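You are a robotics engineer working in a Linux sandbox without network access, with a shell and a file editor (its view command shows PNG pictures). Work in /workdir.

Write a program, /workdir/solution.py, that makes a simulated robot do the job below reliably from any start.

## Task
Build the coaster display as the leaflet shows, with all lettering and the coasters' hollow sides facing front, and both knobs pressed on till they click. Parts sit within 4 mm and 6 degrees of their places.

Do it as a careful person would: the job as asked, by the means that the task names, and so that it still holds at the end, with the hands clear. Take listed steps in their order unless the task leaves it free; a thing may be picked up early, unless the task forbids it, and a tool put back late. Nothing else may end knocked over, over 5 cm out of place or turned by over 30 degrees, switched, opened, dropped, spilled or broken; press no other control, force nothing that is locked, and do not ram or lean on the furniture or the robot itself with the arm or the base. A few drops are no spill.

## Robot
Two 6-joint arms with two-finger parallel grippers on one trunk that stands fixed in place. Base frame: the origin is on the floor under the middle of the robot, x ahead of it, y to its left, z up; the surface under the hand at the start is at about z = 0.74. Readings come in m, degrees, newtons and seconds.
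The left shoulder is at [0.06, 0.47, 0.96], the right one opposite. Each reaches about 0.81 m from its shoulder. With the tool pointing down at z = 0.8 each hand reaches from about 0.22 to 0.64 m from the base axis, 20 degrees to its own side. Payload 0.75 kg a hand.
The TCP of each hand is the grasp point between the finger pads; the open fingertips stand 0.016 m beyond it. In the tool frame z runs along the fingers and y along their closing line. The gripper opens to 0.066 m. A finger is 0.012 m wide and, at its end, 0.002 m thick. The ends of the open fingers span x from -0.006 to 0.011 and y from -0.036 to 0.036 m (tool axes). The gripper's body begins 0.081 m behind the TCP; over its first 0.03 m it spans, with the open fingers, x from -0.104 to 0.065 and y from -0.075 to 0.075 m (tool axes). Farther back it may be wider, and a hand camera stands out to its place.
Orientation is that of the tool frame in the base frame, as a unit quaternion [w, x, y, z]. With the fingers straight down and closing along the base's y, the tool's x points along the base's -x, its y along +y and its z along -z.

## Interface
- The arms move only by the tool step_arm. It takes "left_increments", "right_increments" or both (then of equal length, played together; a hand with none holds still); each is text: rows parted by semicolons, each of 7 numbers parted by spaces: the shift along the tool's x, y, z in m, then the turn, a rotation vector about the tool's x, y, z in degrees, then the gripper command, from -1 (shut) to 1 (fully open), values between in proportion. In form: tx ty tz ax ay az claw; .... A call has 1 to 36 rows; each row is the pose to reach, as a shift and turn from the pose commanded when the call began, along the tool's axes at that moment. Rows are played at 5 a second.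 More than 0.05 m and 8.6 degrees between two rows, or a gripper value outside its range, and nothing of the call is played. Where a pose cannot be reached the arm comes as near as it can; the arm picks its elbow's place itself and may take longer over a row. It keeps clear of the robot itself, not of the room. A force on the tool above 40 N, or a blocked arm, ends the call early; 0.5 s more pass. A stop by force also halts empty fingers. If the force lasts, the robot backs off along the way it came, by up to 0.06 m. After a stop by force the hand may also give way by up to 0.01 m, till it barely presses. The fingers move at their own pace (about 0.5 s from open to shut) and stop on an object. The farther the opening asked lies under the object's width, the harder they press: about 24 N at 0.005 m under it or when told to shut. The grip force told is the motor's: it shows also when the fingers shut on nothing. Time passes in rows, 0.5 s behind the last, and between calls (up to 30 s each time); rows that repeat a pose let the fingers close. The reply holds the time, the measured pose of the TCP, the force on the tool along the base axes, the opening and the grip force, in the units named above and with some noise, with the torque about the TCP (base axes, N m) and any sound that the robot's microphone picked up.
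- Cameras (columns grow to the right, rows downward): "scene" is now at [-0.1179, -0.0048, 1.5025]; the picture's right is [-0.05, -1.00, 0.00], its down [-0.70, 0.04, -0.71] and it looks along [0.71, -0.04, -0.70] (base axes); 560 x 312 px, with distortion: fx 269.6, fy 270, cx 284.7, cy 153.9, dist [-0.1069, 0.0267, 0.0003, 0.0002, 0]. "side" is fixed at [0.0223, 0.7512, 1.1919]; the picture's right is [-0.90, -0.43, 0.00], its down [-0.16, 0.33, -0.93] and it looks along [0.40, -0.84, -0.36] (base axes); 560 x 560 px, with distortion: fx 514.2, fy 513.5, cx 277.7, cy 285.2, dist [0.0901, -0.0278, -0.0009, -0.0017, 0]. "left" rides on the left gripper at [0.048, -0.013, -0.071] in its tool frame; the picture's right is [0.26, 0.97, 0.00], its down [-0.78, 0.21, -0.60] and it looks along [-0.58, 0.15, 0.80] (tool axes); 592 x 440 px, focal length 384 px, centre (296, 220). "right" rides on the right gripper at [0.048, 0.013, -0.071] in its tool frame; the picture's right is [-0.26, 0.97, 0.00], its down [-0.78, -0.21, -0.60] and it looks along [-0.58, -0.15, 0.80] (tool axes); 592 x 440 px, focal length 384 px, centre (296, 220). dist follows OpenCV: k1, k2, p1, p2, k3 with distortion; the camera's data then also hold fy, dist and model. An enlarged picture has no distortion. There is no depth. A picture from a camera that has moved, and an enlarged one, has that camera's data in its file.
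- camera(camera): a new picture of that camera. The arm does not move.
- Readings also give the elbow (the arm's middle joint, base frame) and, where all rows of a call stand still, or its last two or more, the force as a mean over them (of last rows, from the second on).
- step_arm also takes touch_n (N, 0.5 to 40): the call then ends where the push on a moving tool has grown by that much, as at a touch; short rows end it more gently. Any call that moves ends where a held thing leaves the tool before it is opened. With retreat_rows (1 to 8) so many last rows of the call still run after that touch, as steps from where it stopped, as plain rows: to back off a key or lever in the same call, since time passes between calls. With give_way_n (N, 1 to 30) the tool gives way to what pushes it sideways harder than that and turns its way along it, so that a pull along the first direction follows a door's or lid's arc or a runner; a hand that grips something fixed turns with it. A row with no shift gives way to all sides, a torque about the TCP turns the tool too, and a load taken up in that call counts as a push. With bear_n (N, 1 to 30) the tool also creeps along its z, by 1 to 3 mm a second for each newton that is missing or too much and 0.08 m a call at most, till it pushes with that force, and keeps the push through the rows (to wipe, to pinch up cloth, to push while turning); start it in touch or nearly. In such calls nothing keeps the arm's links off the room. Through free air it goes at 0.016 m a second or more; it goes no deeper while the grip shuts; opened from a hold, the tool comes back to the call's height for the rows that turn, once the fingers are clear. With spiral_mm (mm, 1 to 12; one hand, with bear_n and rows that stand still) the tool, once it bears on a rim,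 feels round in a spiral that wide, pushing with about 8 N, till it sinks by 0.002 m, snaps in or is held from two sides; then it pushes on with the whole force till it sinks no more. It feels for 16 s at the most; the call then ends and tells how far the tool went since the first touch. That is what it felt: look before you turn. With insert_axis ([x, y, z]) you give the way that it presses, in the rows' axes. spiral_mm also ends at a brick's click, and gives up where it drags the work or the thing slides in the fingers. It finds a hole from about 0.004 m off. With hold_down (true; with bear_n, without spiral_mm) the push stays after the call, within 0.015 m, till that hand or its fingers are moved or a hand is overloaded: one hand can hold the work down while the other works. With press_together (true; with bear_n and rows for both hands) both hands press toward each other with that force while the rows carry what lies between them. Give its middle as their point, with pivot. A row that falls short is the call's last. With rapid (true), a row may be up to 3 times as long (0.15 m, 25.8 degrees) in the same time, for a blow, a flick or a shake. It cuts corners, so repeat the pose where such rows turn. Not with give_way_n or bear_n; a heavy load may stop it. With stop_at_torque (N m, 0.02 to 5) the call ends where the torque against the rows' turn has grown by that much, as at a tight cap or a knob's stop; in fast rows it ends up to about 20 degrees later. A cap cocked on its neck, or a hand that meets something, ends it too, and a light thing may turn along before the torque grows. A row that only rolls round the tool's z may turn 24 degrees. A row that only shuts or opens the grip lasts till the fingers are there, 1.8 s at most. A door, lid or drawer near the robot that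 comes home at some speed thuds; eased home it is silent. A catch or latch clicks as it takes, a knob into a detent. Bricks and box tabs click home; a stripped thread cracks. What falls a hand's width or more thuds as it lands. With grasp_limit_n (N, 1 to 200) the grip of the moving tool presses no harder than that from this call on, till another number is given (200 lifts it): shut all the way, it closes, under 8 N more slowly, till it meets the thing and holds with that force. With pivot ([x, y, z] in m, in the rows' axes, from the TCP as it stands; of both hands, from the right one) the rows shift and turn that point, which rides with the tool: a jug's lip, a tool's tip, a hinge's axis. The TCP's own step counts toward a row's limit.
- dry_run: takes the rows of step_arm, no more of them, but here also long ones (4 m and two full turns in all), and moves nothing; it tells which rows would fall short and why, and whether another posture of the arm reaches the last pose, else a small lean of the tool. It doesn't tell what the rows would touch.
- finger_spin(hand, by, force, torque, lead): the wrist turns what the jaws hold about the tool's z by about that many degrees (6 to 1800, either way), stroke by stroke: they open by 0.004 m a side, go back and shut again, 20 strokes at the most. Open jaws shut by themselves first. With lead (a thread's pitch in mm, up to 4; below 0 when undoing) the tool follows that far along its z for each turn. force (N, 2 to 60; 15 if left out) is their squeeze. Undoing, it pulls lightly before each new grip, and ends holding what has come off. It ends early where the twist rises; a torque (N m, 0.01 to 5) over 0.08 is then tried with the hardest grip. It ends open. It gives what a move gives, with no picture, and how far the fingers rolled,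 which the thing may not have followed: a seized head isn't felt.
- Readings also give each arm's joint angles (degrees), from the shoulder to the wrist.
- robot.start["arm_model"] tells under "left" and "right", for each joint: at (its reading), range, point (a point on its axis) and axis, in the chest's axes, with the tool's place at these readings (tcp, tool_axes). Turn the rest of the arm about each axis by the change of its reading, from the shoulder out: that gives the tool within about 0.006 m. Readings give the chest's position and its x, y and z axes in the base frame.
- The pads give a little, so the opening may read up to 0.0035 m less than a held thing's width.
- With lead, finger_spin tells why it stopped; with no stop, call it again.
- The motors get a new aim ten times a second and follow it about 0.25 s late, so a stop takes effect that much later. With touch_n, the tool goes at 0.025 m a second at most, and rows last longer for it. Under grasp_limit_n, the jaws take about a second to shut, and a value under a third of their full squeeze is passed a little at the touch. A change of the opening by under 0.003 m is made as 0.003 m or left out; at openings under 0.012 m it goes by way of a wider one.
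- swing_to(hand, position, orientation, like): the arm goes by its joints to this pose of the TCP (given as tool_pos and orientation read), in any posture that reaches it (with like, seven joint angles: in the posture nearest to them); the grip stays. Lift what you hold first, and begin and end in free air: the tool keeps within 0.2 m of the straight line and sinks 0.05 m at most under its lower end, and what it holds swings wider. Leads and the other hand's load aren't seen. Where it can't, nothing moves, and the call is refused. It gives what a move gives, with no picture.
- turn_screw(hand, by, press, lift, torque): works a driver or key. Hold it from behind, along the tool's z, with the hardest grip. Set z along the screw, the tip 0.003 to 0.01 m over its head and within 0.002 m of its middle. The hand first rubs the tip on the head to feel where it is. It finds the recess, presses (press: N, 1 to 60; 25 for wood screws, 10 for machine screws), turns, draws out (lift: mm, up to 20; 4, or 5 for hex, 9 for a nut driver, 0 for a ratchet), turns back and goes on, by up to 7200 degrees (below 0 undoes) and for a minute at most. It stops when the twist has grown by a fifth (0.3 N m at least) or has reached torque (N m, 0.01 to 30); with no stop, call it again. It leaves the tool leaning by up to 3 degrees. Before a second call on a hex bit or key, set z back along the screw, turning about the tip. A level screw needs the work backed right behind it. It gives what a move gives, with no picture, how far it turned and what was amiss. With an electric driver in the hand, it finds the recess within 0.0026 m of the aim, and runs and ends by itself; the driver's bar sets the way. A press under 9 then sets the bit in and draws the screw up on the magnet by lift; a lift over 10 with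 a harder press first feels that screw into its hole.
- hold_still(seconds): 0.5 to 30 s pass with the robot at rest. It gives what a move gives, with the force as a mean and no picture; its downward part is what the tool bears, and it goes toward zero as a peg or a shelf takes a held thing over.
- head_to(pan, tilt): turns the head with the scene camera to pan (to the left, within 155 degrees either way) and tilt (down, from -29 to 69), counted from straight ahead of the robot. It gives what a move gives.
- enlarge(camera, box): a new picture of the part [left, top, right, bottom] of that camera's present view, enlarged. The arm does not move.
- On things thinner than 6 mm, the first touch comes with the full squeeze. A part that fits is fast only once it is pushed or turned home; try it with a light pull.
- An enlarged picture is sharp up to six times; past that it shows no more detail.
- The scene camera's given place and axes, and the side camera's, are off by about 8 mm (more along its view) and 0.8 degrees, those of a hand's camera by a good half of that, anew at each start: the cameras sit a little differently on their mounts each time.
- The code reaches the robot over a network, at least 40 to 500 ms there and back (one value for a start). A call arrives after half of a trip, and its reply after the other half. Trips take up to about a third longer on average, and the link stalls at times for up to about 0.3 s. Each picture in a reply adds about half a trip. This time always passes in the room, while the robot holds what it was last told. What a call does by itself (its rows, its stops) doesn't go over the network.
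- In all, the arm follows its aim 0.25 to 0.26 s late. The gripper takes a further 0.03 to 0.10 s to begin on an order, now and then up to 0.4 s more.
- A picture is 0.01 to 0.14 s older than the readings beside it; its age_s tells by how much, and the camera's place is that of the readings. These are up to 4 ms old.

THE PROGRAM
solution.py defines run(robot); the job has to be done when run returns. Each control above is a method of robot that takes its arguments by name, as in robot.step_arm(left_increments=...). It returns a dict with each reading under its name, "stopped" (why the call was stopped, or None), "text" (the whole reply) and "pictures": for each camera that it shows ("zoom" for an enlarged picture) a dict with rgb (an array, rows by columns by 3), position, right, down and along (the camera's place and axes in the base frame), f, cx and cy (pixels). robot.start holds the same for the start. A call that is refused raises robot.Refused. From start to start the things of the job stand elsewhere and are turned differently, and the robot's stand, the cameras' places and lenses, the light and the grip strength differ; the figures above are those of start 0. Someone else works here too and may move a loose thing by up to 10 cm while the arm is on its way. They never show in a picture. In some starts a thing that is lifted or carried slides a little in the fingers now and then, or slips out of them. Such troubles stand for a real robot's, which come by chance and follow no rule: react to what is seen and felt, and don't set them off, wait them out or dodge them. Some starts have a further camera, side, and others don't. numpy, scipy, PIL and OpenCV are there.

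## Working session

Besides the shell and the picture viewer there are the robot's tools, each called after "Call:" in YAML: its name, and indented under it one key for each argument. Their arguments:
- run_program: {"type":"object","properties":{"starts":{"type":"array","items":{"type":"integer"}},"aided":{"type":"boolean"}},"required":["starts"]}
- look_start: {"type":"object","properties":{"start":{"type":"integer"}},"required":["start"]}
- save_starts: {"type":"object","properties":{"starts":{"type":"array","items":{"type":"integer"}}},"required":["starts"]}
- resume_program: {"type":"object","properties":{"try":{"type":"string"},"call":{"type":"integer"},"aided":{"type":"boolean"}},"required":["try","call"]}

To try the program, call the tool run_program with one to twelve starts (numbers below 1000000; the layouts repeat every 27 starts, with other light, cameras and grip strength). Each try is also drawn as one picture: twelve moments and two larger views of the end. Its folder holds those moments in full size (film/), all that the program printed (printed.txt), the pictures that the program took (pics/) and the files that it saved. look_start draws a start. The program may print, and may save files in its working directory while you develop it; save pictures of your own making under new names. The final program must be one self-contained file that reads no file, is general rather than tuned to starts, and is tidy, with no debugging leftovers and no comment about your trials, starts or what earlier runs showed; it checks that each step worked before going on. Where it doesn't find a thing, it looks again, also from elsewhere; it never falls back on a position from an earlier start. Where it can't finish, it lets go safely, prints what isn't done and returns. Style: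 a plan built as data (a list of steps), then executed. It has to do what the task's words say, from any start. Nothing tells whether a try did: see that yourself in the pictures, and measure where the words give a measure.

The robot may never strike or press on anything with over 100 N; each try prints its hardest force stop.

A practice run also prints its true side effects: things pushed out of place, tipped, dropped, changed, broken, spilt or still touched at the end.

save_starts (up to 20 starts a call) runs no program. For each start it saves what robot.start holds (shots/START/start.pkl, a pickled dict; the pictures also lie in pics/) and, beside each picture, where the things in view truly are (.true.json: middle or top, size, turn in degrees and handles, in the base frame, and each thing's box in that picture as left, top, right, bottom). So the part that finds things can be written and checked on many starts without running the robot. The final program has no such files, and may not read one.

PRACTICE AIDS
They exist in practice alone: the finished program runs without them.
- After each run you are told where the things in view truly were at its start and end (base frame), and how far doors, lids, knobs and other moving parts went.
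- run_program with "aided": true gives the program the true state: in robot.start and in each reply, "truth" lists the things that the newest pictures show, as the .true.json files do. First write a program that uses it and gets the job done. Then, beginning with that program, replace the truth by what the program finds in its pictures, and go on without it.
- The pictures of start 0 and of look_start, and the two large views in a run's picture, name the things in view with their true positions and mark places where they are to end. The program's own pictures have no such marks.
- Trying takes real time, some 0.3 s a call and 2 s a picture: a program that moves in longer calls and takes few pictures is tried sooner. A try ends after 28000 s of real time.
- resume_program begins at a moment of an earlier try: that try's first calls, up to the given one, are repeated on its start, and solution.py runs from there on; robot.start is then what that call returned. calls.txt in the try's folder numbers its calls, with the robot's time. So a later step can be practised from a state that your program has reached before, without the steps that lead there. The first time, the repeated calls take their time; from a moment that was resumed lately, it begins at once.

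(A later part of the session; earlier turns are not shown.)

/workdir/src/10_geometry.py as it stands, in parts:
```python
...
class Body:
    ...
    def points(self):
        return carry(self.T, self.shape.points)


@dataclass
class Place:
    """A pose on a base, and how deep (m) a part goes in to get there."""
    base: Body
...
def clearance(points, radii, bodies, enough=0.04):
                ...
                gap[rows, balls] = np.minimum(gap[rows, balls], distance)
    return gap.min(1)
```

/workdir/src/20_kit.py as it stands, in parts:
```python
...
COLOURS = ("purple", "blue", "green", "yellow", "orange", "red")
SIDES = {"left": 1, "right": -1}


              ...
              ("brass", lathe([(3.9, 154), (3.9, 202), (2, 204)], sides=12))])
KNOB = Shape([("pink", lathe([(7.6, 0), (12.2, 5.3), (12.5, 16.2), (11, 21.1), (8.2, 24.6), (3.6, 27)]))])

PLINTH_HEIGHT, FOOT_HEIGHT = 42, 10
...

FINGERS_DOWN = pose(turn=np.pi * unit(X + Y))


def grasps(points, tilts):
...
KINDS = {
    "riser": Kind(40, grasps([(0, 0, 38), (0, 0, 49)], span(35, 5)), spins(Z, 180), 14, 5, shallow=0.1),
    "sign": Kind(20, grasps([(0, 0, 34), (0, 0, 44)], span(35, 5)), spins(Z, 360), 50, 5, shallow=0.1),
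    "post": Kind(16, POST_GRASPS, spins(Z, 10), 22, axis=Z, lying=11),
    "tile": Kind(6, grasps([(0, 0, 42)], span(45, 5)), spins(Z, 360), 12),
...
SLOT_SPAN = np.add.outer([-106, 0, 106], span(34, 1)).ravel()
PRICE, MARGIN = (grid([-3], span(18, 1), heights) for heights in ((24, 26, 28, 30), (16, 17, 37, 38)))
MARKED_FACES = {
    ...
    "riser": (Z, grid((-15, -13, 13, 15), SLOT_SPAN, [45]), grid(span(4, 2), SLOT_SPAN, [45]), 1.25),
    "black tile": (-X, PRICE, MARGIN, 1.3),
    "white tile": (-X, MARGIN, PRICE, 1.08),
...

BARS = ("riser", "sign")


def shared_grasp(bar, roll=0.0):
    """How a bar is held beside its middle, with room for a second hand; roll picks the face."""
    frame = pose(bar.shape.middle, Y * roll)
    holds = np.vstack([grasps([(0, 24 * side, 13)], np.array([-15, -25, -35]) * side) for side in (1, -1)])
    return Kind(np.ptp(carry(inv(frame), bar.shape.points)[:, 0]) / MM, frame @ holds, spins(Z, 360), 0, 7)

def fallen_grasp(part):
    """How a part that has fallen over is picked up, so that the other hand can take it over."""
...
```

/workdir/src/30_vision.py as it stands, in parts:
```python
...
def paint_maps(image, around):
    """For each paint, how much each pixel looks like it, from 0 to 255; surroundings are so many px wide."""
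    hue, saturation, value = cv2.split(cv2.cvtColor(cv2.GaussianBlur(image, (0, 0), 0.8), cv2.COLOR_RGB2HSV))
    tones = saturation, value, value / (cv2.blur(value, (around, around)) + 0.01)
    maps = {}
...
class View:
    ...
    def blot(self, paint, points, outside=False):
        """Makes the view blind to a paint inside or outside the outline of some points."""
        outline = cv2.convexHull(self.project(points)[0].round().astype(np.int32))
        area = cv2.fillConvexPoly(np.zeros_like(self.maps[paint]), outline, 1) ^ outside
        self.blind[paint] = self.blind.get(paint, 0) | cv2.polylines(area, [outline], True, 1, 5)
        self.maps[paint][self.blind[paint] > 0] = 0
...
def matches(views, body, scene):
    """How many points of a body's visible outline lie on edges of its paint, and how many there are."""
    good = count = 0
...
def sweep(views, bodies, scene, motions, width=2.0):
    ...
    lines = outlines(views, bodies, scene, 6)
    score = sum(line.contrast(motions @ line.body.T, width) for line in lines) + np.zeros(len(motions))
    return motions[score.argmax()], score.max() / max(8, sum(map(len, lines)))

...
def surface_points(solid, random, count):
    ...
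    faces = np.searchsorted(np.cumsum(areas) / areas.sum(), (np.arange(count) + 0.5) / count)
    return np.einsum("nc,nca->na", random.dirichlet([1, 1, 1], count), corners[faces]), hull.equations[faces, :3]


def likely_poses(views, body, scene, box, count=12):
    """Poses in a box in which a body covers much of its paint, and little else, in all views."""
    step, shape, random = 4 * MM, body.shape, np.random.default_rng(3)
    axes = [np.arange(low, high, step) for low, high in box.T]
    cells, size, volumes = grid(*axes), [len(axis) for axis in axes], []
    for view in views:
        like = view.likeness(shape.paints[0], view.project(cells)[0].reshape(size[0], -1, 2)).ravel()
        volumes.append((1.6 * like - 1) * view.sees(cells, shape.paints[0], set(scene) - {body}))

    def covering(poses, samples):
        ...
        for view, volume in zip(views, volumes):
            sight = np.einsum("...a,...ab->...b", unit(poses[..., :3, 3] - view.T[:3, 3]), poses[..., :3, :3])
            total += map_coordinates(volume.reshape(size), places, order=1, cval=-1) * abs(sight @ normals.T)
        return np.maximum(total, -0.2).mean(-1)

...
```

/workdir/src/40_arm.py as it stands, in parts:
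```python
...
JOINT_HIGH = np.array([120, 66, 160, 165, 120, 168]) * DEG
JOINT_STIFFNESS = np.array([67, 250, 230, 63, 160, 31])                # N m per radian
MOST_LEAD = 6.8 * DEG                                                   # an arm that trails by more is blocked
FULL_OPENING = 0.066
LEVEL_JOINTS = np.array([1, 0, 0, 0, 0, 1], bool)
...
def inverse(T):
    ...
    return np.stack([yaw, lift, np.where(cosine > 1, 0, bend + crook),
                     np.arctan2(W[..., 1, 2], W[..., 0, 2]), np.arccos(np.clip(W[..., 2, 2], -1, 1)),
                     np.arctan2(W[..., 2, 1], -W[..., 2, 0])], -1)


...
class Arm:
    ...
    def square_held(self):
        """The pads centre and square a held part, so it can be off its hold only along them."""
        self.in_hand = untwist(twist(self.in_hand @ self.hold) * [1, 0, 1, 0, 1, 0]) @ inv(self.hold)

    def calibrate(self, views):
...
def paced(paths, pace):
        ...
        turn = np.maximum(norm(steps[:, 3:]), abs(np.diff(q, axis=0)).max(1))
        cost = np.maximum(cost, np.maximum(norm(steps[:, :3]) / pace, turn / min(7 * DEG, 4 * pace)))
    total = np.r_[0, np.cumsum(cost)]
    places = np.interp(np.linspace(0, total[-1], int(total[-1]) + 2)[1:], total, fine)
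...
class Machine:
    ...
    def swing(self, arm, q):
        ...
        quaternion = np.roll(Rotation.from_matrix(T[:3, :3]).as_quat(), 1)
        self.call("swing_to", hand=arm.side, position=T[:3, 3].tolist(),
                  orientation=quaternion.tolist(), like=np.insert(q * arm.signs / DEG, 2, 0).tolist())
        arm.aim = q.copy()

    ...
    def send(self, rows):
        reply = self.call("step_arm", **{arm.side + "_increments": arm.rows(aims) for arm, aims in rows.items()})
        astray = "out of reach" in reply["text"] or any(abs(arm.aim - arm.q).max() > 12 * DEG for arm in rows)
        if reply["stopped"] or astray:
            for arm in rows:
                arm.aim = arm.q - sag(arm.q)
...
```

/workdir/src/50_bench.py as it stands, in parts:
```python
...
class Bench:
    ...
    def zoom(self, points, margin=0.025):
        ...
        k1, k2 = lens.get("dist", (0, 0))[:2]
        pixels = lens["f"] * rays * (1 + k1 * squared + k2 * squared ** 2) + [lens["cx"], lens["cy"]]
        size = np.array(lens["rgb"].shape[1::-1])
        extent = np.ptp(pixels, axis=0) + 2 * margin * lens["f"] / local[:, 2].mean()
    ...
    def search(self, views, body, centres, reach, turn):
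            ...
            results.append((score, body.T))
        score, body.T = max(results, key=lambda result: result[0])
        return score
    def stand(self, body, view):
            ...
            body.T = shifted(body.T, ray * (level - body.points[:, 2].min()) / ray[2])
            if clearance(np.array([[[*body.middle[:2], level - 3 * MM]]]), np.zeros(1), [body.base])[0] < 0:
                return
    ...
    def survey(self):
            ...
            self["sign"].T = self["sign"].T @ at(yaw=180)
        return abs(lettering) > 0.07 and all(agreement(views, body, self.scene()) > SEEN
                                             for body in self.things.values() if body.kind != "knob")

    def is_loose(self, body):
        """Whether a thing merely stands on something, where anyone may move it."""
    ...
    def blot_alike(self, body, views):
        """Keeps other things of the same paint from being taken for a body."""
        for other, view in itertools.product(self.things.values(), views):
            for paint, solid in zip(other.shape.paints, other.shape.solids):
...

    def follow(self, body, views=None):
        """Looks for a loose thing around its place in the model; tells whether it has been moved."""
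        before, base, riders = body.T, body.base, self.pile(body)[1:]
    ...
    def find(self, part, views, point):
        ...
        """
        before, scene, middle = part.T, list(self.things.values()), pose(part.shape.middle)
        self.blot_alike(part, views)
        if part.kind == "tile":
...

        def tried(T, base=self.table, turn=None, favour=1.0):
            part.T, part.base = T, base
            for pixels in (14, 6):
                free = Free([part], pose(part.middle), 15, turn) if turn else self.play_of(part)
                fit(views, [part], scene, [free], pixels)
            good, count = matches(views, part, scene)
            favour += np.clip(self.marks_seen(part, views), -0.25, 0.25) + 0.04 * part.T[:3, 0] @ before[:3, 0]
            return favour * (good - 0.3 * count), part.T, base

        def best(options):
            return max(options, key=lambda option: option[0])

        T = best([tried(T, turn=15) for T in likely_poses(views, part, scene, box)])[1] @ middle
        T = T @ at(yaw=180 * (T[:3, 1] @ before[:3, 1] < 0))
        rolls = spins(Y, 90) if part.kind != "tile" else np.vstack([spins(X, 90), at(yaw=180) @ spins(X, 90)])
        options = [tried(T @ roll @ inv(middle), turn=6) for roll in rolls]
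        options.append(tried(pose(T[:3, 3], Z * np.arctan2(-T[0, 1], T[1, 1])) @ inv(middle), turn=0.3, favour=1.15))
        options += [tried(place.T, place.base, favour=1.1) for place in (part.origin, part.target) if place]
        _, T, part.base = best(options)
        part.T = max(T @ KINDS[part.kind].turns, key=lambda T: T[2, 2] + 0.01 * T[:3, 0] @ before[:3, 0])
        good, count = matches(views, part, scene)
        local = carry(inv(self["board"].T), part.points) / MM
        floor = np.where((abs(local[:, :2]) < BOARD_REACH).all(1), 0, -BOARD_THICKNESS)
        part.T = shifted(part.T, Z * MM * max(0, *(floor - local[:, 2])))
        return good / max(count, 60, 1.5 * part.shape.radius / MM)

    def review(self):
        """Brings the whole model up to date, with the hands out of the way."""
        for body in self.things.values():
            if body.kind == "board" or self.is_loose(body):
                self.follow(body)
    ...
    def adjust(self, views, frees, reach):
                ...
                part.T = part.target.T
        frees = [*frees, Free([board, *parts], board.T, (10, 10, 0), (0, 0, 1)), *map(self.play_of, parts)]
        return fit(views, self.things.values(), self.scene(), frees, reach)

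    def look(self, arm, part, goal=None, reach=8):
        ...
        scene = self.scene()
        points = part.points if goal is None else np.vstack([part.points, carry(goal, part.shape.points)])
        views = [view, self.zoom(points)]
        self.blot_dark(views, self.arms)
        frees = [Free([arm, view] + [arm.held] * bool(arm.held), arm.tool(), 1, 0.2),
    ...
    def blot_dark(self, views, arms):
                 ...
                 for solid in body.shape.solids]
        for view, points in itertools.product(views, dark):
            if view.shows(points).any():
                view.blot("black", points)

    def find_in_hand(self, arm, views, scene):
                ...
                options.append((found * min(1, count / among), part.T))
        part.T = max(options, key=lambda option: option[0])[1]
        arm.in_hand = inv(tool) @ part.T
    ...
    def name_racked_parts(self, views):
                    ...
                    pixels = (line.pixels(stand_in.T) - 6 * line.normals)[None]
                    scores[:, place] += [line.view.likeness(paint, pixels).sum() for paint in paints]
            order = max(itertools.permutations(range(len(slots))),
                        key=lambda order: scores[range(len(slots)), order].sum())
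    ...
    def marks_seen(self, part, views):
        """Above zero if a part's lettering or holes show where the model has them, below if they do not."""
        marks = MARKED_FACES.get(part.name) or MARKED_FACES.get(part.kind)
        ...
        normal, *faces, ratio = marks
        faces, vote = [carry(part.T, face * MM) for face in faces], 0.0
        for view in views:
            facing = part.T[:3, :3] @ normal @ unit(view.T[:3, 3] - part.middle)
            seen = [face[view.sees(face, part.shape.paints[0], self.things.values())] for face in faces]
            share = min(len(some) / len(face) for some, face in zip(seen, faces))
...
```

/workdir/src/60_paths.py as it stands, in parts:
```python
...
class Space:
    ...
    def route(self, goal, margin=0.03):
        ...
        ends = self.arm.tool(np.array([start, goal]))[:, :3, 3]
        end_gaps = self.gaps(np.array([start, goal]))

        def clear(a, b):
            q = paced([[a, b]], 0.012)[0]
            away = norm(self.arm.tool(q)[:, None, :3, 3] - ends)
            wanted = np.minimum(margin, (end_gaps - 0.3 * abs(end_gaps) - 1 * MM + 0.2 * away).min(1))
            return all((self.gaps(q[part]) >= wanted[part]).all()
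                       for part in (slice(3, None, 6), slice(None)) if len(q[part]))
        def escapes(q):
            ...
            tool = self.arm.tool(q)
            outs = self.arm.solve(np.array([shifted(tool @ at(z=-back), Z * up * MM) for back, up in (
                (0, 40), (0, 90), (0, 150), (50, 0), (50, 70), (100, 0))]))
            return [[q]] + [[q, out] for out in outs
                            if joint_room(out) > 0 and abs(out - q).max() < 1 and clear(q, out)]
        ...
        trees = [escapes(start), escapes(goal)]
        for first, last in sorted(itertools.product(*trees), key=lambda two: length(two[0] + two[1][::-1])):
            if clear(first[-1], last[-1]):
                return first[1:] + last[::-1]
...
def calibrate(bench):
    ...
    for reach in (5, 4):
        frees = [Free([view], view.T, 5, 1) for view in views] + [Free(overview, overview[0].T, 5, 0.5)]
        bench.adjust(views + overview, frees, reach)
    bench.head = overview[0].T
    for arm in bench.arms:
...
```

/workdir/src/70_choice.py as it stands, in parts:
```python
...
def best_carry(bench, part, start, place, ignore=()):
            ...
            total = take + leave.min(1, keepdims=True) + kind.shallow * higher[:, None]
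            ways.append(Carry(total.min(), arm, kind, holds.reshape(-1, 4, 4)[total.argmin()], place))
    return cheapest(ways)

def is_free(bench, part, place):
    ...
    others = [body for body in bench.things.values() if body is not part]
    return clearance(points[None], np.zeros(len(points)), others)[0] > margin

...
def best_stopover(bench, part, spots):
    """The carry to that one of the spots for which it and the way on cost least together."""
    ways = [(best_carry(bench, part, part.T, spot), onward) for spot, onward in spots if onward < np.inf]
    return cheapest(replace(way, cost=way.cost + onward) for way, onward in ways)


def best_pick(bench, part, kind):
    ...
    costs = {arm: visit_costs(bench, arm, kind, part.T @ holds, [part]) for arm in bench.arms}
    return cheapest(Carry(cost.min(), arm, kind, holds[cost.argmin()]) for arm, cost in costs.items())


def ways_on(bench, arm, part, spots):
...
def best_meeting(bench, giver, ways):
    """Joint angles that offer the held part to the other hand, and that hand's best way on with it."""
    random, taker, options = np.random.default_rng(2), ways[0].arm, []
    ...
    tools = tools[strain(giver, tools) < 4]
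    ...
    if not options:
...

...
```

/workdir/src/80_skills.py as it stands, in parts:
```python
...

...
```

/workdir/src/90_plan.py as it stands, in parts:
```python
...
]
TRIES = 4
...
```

```bash
cd /workdir; python - <<'E'
exec(open('dev/ed.py').read())
sub('10','''    return gap.min(1)
''','''    return gap.min(1)


def gap_between(points, bodies):
    return clearance(points[None], np.zeros(len(points)), bodies)[0]


def best_of(options):
    """Of tuples that begin with a score, the one with the highest."""
    return max(options, key=lambda option: option[0])
''')
sub('20','''KNOB = Shape([("pink", lathe([(7.6, 0), (12.2, 5.3), (12.5, 16.2), (11, 21.1), (8.2, 24.6), (3.6, 27)]))])''',
'''KNOB = Shape([("pink", lathe([(7.6, 0), (12.2, 5.3), (12.5, 16.2), (11, 21.1),
                              (8.2, 24.6), (3.6, 27)]))])''')
sub('20','''    "riser": Kind(40, grasps([(0, 0, 38), (0, 0, 49)], span(35, 5)), spins(Z, 180), 14, 5, shallow=0.1),
    "sign": Kind(20, grasps([(0, 0, 34), (0, 0, 44)], span(35, 5)), spins(Z, 360), 50, 5, shallow=0.1),
''','''    "riser": Kind(40, grasps([Z * 38, Z * 49], span(35, 5)), spins(Z, 180), 14, 5, shallow=0.1),
    "sign": Kind(20, grasps([Z * 34, Z * 44], span(35, 5)), NO_TURN, 50, 5, shallow=0.1),
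''')
sub('20','spins(Z, 360)','NO_TURN',99)
sub('20','''FINGERS_DOWN = pose(turn=np.pi * unit(X + Y))
''','''FINGERS_DOWN = pose(turn=np.pi * unit(X + Y))
NO_TURN = np.eye(4)[None]
''')
cut('20','PRICE, MARGIN =','    "black tile": (-X','''PRICE, MARGIN = (grid([-3], span(18, 1), rows) for rows in ((24, 26, 28, 30), (16, 17, 37, 38)))
MARKED_FACES = {
    "sign": (-X, grid([-10], span(100, 1), range(14, 27, 2)),
             grid([-10], span(100, 1), (4, 5, 35, 36)), 1.45),
    "riser": (Z, grid((-15, -13, 13, 15), SLOT_SPAN, [45]),
              grid(span(4, 2), SLOT_SPAN, [45]), 1.25),
''')
cut('20','    holds = np.vstack([grasps([(0, 24','def fallen_grasp','''    holds = [grasps([(0, 24 * side, 13)], np.array([-15, -25, -35]) * side) for side in (1, -1)]
    width = np.ptp(carry(inv(frame), bar.shape.points)[:, 0]) / MM
    return Kind(width, frame @ np.vstack(holds), NO_TURN, 0, 7)


''')
sub('20','''

BARS = ("riser", "sign")


''','''

''')
sub('20','''SIDES = {"left": 1, "right": -1}
''','''BARS = ("riser", "sign")
SIDES = {"left": 1, "right": -1}
''')
sub('30','''    """For each paint, how much each pixel looks like it, from 0 to 255; surroundings are so many px wide."""
    hue, saturation, value = cv2.split(cv2.cvtColor(cv2.GaussianBlur(image, (0, 0), 0.8), cv2.COLOR_RGB2HSV))
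''','''    """How much each pixel looks like each paint (0 to 255), in surroundings so many px wide."""
    smooth = cv2.GaussianBlur(image, (0, 0), 0.8)
    hue, saturation, value = cv2.split(cv2.cvtColor(smooth, cv2.COLOR_RGB2HSV))
''')
sub('30','"""How many points of a body\'s visible outline lie on edges of its paint, and how many there are."""','"""How many points of a body\'s visible outline lie on edges of its paint, out of how many."""')
sub('30','''    score = sum(line.contrast(motions @ line.body.T, width) for line in lines) + np.zeros(len(motions))
''','''    score = np.zeros(len(motions))
    for line in lines:
        score += line.contrast(motions @ line.body.T, width)
''')
sub('30','''    return np.einsum("nc,nca->na", random.dirichlet([1, 1, 1], count), corners[faces]), hull.equations[faces, :3]
''','''    points = np.einsum("nc,nca->na", random.dirichlet([1, 1, 1], count), corners[faces])
    return points, hull.equations[faces, :3]
''')
sub('30','''        like = view.likeness(shape.paints[0], view.project(cells)[0].reshape(size[0], -1, 2)).ravel()
        volumes.append((1.6 * like - 1) * view.sees(cells, shape.paints[0], set(scene) - {body}))
''','''        like = view.likeness(paint, view.project(cells)[0].reshape(size[0], -1, 2)).ravel()
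        volumes.append((1.6 * like - 1) * view.sees(cells, paint, set(scene) - {body}))
''')
sub('30','''    step, shape, random = 4 * MM, body.shape, np.random.default_rng(3)
''','''    step, shape, paint, random = 4 * MM, body.shape, body.shape.paints[0], np.random.default_rng(3)
''')
cut('30','            sight = np.einsum("...a','        return np.maximum(total','''            sight = unit(poses[..., :3, 3] - view.T[:3, 3])
            facing = abs(np.einsum("...a,...ab->...b", sight, poses[..., :3, :3]) @ normals.T)
            total += facing * map_coordinates(volume.reshape(size), places, order=1, cval=-1)
''')
cut('40','JOINT_STIFFNESS = ','FULL_OPENING','''JOINT_STIFFNESS = np.array([67, 250, 230, 63, 160, 31])     # N m per radian
MOST_LEAD = 6.8 * DEG                                       # an arm that trails by more is blocked
''')
sub('40','''                     np.arctan2(W[..., 1, 2], W[..., 0, 2]), np.arccos(np.clip(W[..., 2, 2], -1, 1)),
''','''                     np.arctan2(W[..., 1, 2], W[..., 0, 2]),
                     np.arccos(np.clip(W[..., 2, 2], -1, 1)),
''')
sub('40','''        self.in_hand = untwist(twist(self.in_hand @ self.hold) * [1, 0, 1, 0, 1, 0]) @ inv(self.hold)
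''','''        along_pads = twist(self.in_hand @ self.hold) * [1, 0, 1, 0, 1, 0]
        self.in_hand = untwist(along_pads) @ inv(self.hold)
''')
sub('40','''        cost = np.maximum(cost, np.maximum(norm(steps[:, :3]) / pace, turn / min(7 * DEG, 4 * pace)))
''','''        rows = np.maximum(norm(steps[:, :3]) / pace, turn / min(7 * DEG, 4 * pace))
        cost = np.maximum(cost, rows)
''')
sub('40','''        self.call("swing_to", hand=arm.side, position=T[:3, 3].tolist(),
                  orientation=quaternion.tolist(), like=np.insert(q * arm.signs / DEG, 2, 0).tolist())
''','''        readings = np.insert(q * arm.signs / DEG, 2, 0)
        self.call("swing_to", hand=arm.side, position=T[:3, 3].tolist(),
                  orientation=quaternion.tolist(), like=readings.tolist())
''')
cut('40','        reply = self.call("step_arm", **{','            for arm in rows:','''        texts = {arm.side + "_increments": arm.rows(aims) for arm, aims in rows.items()}
        reply = self.call("step_arm", **texts)
        behind = max(abs(arm.aim - arm.q).max() for arm in rows)
        if reply["stopped"] or "out of reach" in reply["text"] or behind > 12 * DEG:
''')
sub('50','''        pixels = lens["f"] * rays * (1 + k1 * squared + k2 * squared ** 2) + [lens["cx"], lens["cy"]]
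''','''        distortion = 1 + k1 * squared + k2 * squared ** 2
        pixels = lens["f"] * rays * distortion + [lens["cx"], lens["cy"]]
''')
sub('50','clearance(np.array([[[*body.middle[:2], level - 3 * MM]]]), np.zeros(1), [body.base])[0] < 0','gap_between(np.array([[*body.middle[:2], level - 3 * MM]]), [body.base]) < 0')
sub('50','''        return abs(lettering) > 0.07 and all(agreement(views, body, self.scene()) > SEEN
                                             for body in self.things.values() if body.kind != "knob")
''','''        return abs(lettering) > 0.07 and all(
            agreement(views, body, self.scene()) > SEEN
            for body in self.things.values() if body.kind != "knob")
''')
cut('50','        for other, view in itertools.product(self.things.values(), views):','    def follow(','''        paint = body.shape.paints[0]
        solids = [carry(other.T, solid) for other in self.things.values() if other is not body
                  for its, solid in zip(other.shape.paints, other.shape.solids) if its and its == paint]
        for view, points in itertools.product(views, solids):
            view.blot(paint, points)

''')
sub('50','''        for view, points in itertools.product(views, dark):
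            if view.shows(points).any():
                view.blot("black", points)
''','''        for view, points in itertools.product(views, dark):
            view.blot("black", points)
''')
sub('30','''outside the outline of some points."""
''','''outside the outline of some points."""
        if not self.shows(points).any():
            return
''')
sub('50','''                  for its, solid in zip(other.shape.paints, other.shape.solids) if its and its == paint]
''','''                  for its, solid in zip(other.shape.paints, other.shape.solids)
                  if its and its == paint]
''')
sub('50','"""Looks for a loose thing around its place in the model; tells whether it has been moved."""','"""Looks for a loose thing around its place in the model; tells whether it has moved."""')
sub('50','max(results, key=lambda result: result[0])','best_of(results)',9)
sub('50','max(options, key=lambda option: option[0])[1]','best_of(options)[1]')
cut('50','        def tried(T','    def review(','''        def tried(T, base=self.table, turn=None, favour=1.0):
            part.T, part.base = T, base
            for pixels in (14, 6):
                free = Free([part], pose(part.middle), 15, turn) if turn else self.play_of(part)
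                fit(views, [part], scene, [free], pixels)
            good, count = matches(views, part, scene)
            favour += np.clip(self.marks_seen(part, views), -0.25, 0.25)
            return (favour + 0.04 * part.T[:3, 0] @ back) * (good - 0.3 * count), part.T, base

        T = best_of(tried(T, turn=15) for T in likely_poses(views, part, scene, box))[1] @ middle
        T = T @ at(yaw=180 * (T[:3, 1] @ side < 0))
        rolls = spins(Y, 90)
        if part.kind == "tile":
            rolls = np.vstack([spins(X, 90), at(yaw=180) @ spins(X, 90)])
        standing = pose(T[:3, 3], Z * np.arctan2(-T[0, 1], T[1, 1]))
        _, T, part.base = best_of([
            *(tried(T @ roll @ inv(middle), turn=6) for roll in rolls),
            tried(standing @ inv(middle), turn=0.3, favour=1.15),
            *(tried(old.T, old.base, favour=1.1) for old in (part.origin, part.target) if old)])
        part.T = max(T @ KINDS[part.kind].turns, key=lambda T: T[2, 2] + 0.01 * T[:3, 0] @ back)
        good, count = matches(views, part, scene)
        self.keep_above_ground(part)
        return good / max(count, 60, 1.5 * part.shape.radius / MM)

    def keep_above_ground(self, part):
        local = carry(inv(self["board"].T), part.points) / MM
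        ground = np.where((abs(local[:, :2]) < BOARD_REACH).all(1), 0, -BOARD_THICKNESS)
        part.T = shifted(part.T, Z * MM * max(0, *(ground - local[:, 2])))

''')
sub('50','''        before, scene, middle = part.T, list(self.things.values()), pose(part.shape.middle)
''','''        back, side, _ = part.T[:3, :3].T
        scene, middle = list(self.things.values()), pose(part.shape.middle)
''')
sub('50','''        frees = [*frees, Free([board, *parts], board.T, (10, 10, 0), (0, 0, 1)), *map(self.play_of, parts)]
        return fit(views, self.things.values(), self.scene(), frees, reach)
''','''        together = Free([board, *parts], board.T, (10, 10, 0), (0, 0, 1))
        frees = [*frees, together, *map(self.play_of, parts)]
        fit(views, self.things.values(), self.scene(), frees, reach)
''')
sub('50','''        points = part.points if goal is None else np.vstack([part.points, carry(goal, part.shape.points)])
        views = [view, self.zoom(points)]
''','''        poses = np.array([part.T, part.T if goal is None else goal])
        views = [view, self.zoom(np.vstack(carry(poses, part.shape.points)))]
''')
sub('50','''                    scores[:, place] += [line.view.likeness(paint, pixels).sum() for paint in paints]
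''','''                    for row, paint in enumerate(paints):
                        scores[row, place] += line.view.likeness(paint, pixels).sum()
''')
sub('50','"""Above zero if a part\'s lettering or holes show where the model has them, below if they do not."""','"""Above zero if a part\'s lettering or holes show where the model has them, else below."""')
sub('50','''        faces, vote = [carry(part.T, face * MM) for face in faces], 0.0
''','''        faces, paint, vote = [carry(part.T, face * MM) for face in faces], part.shape.paints[0], 0.0
''')
sub('50','view.sees(face, part.shape.paints[0], self','view.sees(face, paint, self')
sub('60','''            wanted = np.minimum(margin, (end_gaps - 0.3 * abs(end_gaps) - 1 * MM + 0.2 * away).min(1))
''','''            wanted = np.minimum(margin, (end_gaps + 0.2 * away).min(1))
''')
sub('60','''        end_gaps = self.gaps(np.array([start, goal]))
''','''        end_gaps = self.gaps(np.array([start, goal]))
        end_gaps -= 0.3 * abs(end_gaps) + 1 * MM
''')
cut('60','            outs = self.arm.solve(','            return [[q]]','''            steps = (0, 40), (0, 90), (0, 150), (50, 0), (50, 70), (100, 0)
            outs = self.arm.solve(np.array([at(z=up) @ tool @ at(z=-back) for back, up in steps]))
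''')
sub('60','''        for first, last in sorted(itertools.product(*trees), key=lambda two: length(two[0] + two[1][::-1])):
''','''        pairs = sorted(itertools.product(*trees), key=lambda two: length(two[0] + two[1][::-1]))
        for first, last in pairs:
''')
sub('60','''        frees = [Free([view], view.T, 5, 1) for view in views] + [Free(overview, overview[0].T, 5, 0.5)]
        bench.adjust(views + overview, frees, reach)
''','''        frees = [Free([view], view.T, 5, 1) for view in views]
        bench.adjust(views + overview, [*frees, Free(overview, overview[0].T, 5, 0.5)], reach)
''')
sub('70','''            ways.append(Carry(total.min(), arm, kind, holds.reshape(-1, 4, 4)[total.argmin()], place))
''','''            hold = holds.reshape(-1, 4, 4)[total.argmin()]
            ways.append(Carry(total.min(), arm, kind, hold, place))
''')
sub('70','clearance(points[None], np.zeros(len(points)), others)[0] > margin','gap_between(points, others) > margin')
sub('70','''    ways = [(best_carry(bench, part, part.T, spot), onward) for spot, onward in spots if onward < np.inf]
''','''    ways = [(best_carry(bench, part, part.T, spot), onward)
            for spot, onward in spots if onward < np.inf]
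''')
sub('70','''    return cheapest(Carry(cost.min(), arm, kind, holds[cost.argmin()]) for arm, cost in costs.items())
''','''    return cheapest(Carry(cost.min(), arm, kind, holds[cost.argmin()])
                    for arm, cost in costs.items())
''')
sub('70','"""Joint angles that offer the held part to the other hand, and that hand\'s best way on with it."""','"""Joint angles that offer the held part to the other hand, and that hand\'s best way on."""')
sub('70','''    tools = pose(random.uniform([0.38, -0.15, 1.0], [0.55, 0.15, 1.14], (40000, 3)), random_turns(random, 40000))
''','''    points = random.uniform([0.38, -0.15, 1.0], [0.55, 0.15, 1.14], (40000, 3))
    tools = pose(points, random_turns(random, len(points)))
''')
cut('70','            if cost[best] < np.inf and around','    if not options:','''            gap = around.gaps(q).min() if cost[best] < np.inf else 0
            if gap > 10 * MM and abs(q[0] - q[1]).max() < 30 * DEG:
                options.append((60 * min(gap, 0.02) - cost[best], offer, way))
''')
sub('70','    return min(options, key=lambda option: option[0])[1:]','    return best_of(options)[1:]')
cut('70','        holds = holds[clearance(carry(plinth.T','        q = arm.solve(stages[:, None]','''        palms = carry(plinth.T @ holds, PALM_BALLS[:, :3])
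        holds = holds[clearance(palms, PALM_BALLS[:, 3], [plinth]) > 4 * MM]
        cost = np.max([visit_costs(bench, arm, handle, T @ holds, [plinth]) for T in stages], 0)
''')
sub('80','''    part.origin = Place(part.base, inv(part.base.T) @ part.T, kind.sink * MM * (not bench.is_loose(part)))
    part.base = None
''','''    part.leave(0 if bench.is_loose(part) else kind.sink * MM)
''')
sub('10','''        return carry(self.T, self.shape.points)
''','''        return carry(self.T, self.shape.points)

    def leave(self, sink=0.0):
        """Notes that the body no longer rests on its base, and where it did."""
        self.origin, self.base = Place(self.base, inv(self.base.T) @ self.T, sink), None
''')
sub('90','part.origin, part.base = Place(part.base, inv(part.base.T) @ part.T), None','part.leave()')
sub('80','''        cost = visit_costs(bench, arm, arm.kind, tool_for(arm, place.T @ arm.kind.turns), [self.part])
''','''        tools = tool_for(arm, place.T @ arm.kind.turns)
        cost = visit_costs(bench, arm, arm.kind, tools, [self.part])
''')
sub('80','''        lowering = Lowering(bench, arm, place, place.T[:3, :3] @ (probe - arm.kind.ahead * X) * MM - drift)
''','''        aside = place.T[:3, :3] @ (probe - arm.kind.ahead * X) * MM - drift
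        lowering = Lowering(bench, arm, place, aside)
''')
sub('80','''    aims = {arm: arm.solve(T @ hold) - sag(arm.q) + arm.yielding(forces[arm]) for arm, hold in holds.items()}
''','''    aims = {arm: arm.solve(T @ hold) - sag(arm.q) + arm.yielding(forces[arm])
            for arm, hold in holds.items()}
''')
sub('80','''    seen = bench.look(arm, part)
    if seen < SEEN:''','''    if bench.look(arm, part) < SEEN:''')
sub('90','''    points = carry(part.T, skin(part.shape))
    sweep_of_plinth = [Body(PLINTH, T) for T in between(plinth.T, site.T, np.linspace(0, 1, 5))]
    if clearance(points[None], np.zeros(len(points)), sweep_of_plinth)[0] > (0.012 if part.kind == "knob" else 0.039):
''','''    track = [Body(PLINTH, T) for T in between(plinth.T, site.T, np.linspace(0, 1, 5))]
    room = 12 * MM if part.kind == "knob" else 39 * MM
    if gap_between(carry(part.T, skin(part.shape)), track) > room:
''')
sub('90','''        slide_plinth(bench, shifted(levelled(plinth), inward * (bench.overhang() + 35 * MM)), lifted=True)
''','''        on_board = shifted(levelled(plinth), inward * (bench.overhang() + 35 * MM))
        slide_plinth(bench, on_board, lifted=True)
''')
sub('90','''        fallen = part.kind in ("post", "tile") and not part.upright
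        if fallen and max(9, best_pick(bench, part, fallen_grasp(part)).cost) < min(direct, detour.cost):
''','''        by_both_hands = np.inf
        if part.kind in ("post", "tile") and not part.upright:
            by_both_hands = max(9, best_pick(bench, part, fallen_grasp(part)).cost)
        if by_both_hands < min(direct, detour.cost):
''')
sub('90','''        except Failed as trouble:''','''        except TROUBLES as trouble:''',2)
sub('90','''TRIES = 4
''','''TRIES = 4
# A picture that shows nothing of a thing can also leave the numerics with nothing to work on.
TROUBLES = (Failed, ArithmeticError, LookupError, ValueError, cv2.error)
''')
E
awk 'length>100{print substr(FILENAME,5,2)":"FNR":"$0}' src/*.py; dev/build.sh; cat src/90_plan.py | sed -n '/^def inspect/,$p' | head -20
```

```text
2279 solution.py
def inspect(bench):
    """Looks over the finished display, with the hands clear of it."""
    withdraw(bench)
    views = [bench.zoom(carry(bench["plinth"].T, block((-65, 65), (0, y), (0, 200)) * MM))
             for y in (200, -200)]
    bench.blot_dark(views, [])
    bench.adjust(views, [], 6)
    for name in SEATS:
        good, count = matches(views, bench[name], bench.scene())
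        if not rests_in(bench[name], place_of(bench, name)) or count > 40 and good < SEEN * count:
            raise Failed(f"the {name} is not in its place")


# Each step is an action and the parts that it is done to, one by one.
PLAN = [
    (find_things,),
    (calibrate,),
    (locate, "knob 1", "knob 2"),
    (set_aside, "riser", "sign", "knob 1", "knob 2"),
    (draw_plinth_near,),
```

```bash
cd /workdir; ls; ls dev; wc -l src/*.py solution.py; cat dev/build.sh
```

```text
dev
pics
runs
shots
solution.py
src
start0
a.png
all.txt
armfit.py
armfit2.py
b.png
ba0.py
ba1.py
base.py
base2.py
bench.pkl
bench.py
build.sh
c.png
cad.py
collect.py
crop.py
debug.py
e1.py
e2.py
e3.py
ed.py
eng.py
entry.py
fake.py
feas.py
finds
finds.py
k.py
kin0.py
kp.py
lay.py
looks.py
lying.py
m.py
mem.py
mont.py
o1.txt
o2.txt
one.py
rect.py
replay.py
slides.py
slip.py
surv.py
t1.py
t2.py
t3.py
t4.py
terr.py
tilefinds.py
x.py
y.py
   230 src/10_geometry.py
   157 src/20_kit.py
   312 src/30_vision.py
   321 src/40_arm.py
   390 src/50_bench.py
   161 src/60_paths.py
   148 src/70_choice.py
   306 src/80_skills.py
   254 src/90_plan.py
  2279 solution.py
  4558 total
#!/bin/bash
cd /workdir
cat src/*.py > solution.py
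for f in "$@"; do cat dev/$f.py >> solution.py; done
python -m py_compile solution.py && wc -l solution.py; rm -rf __pycache__
```

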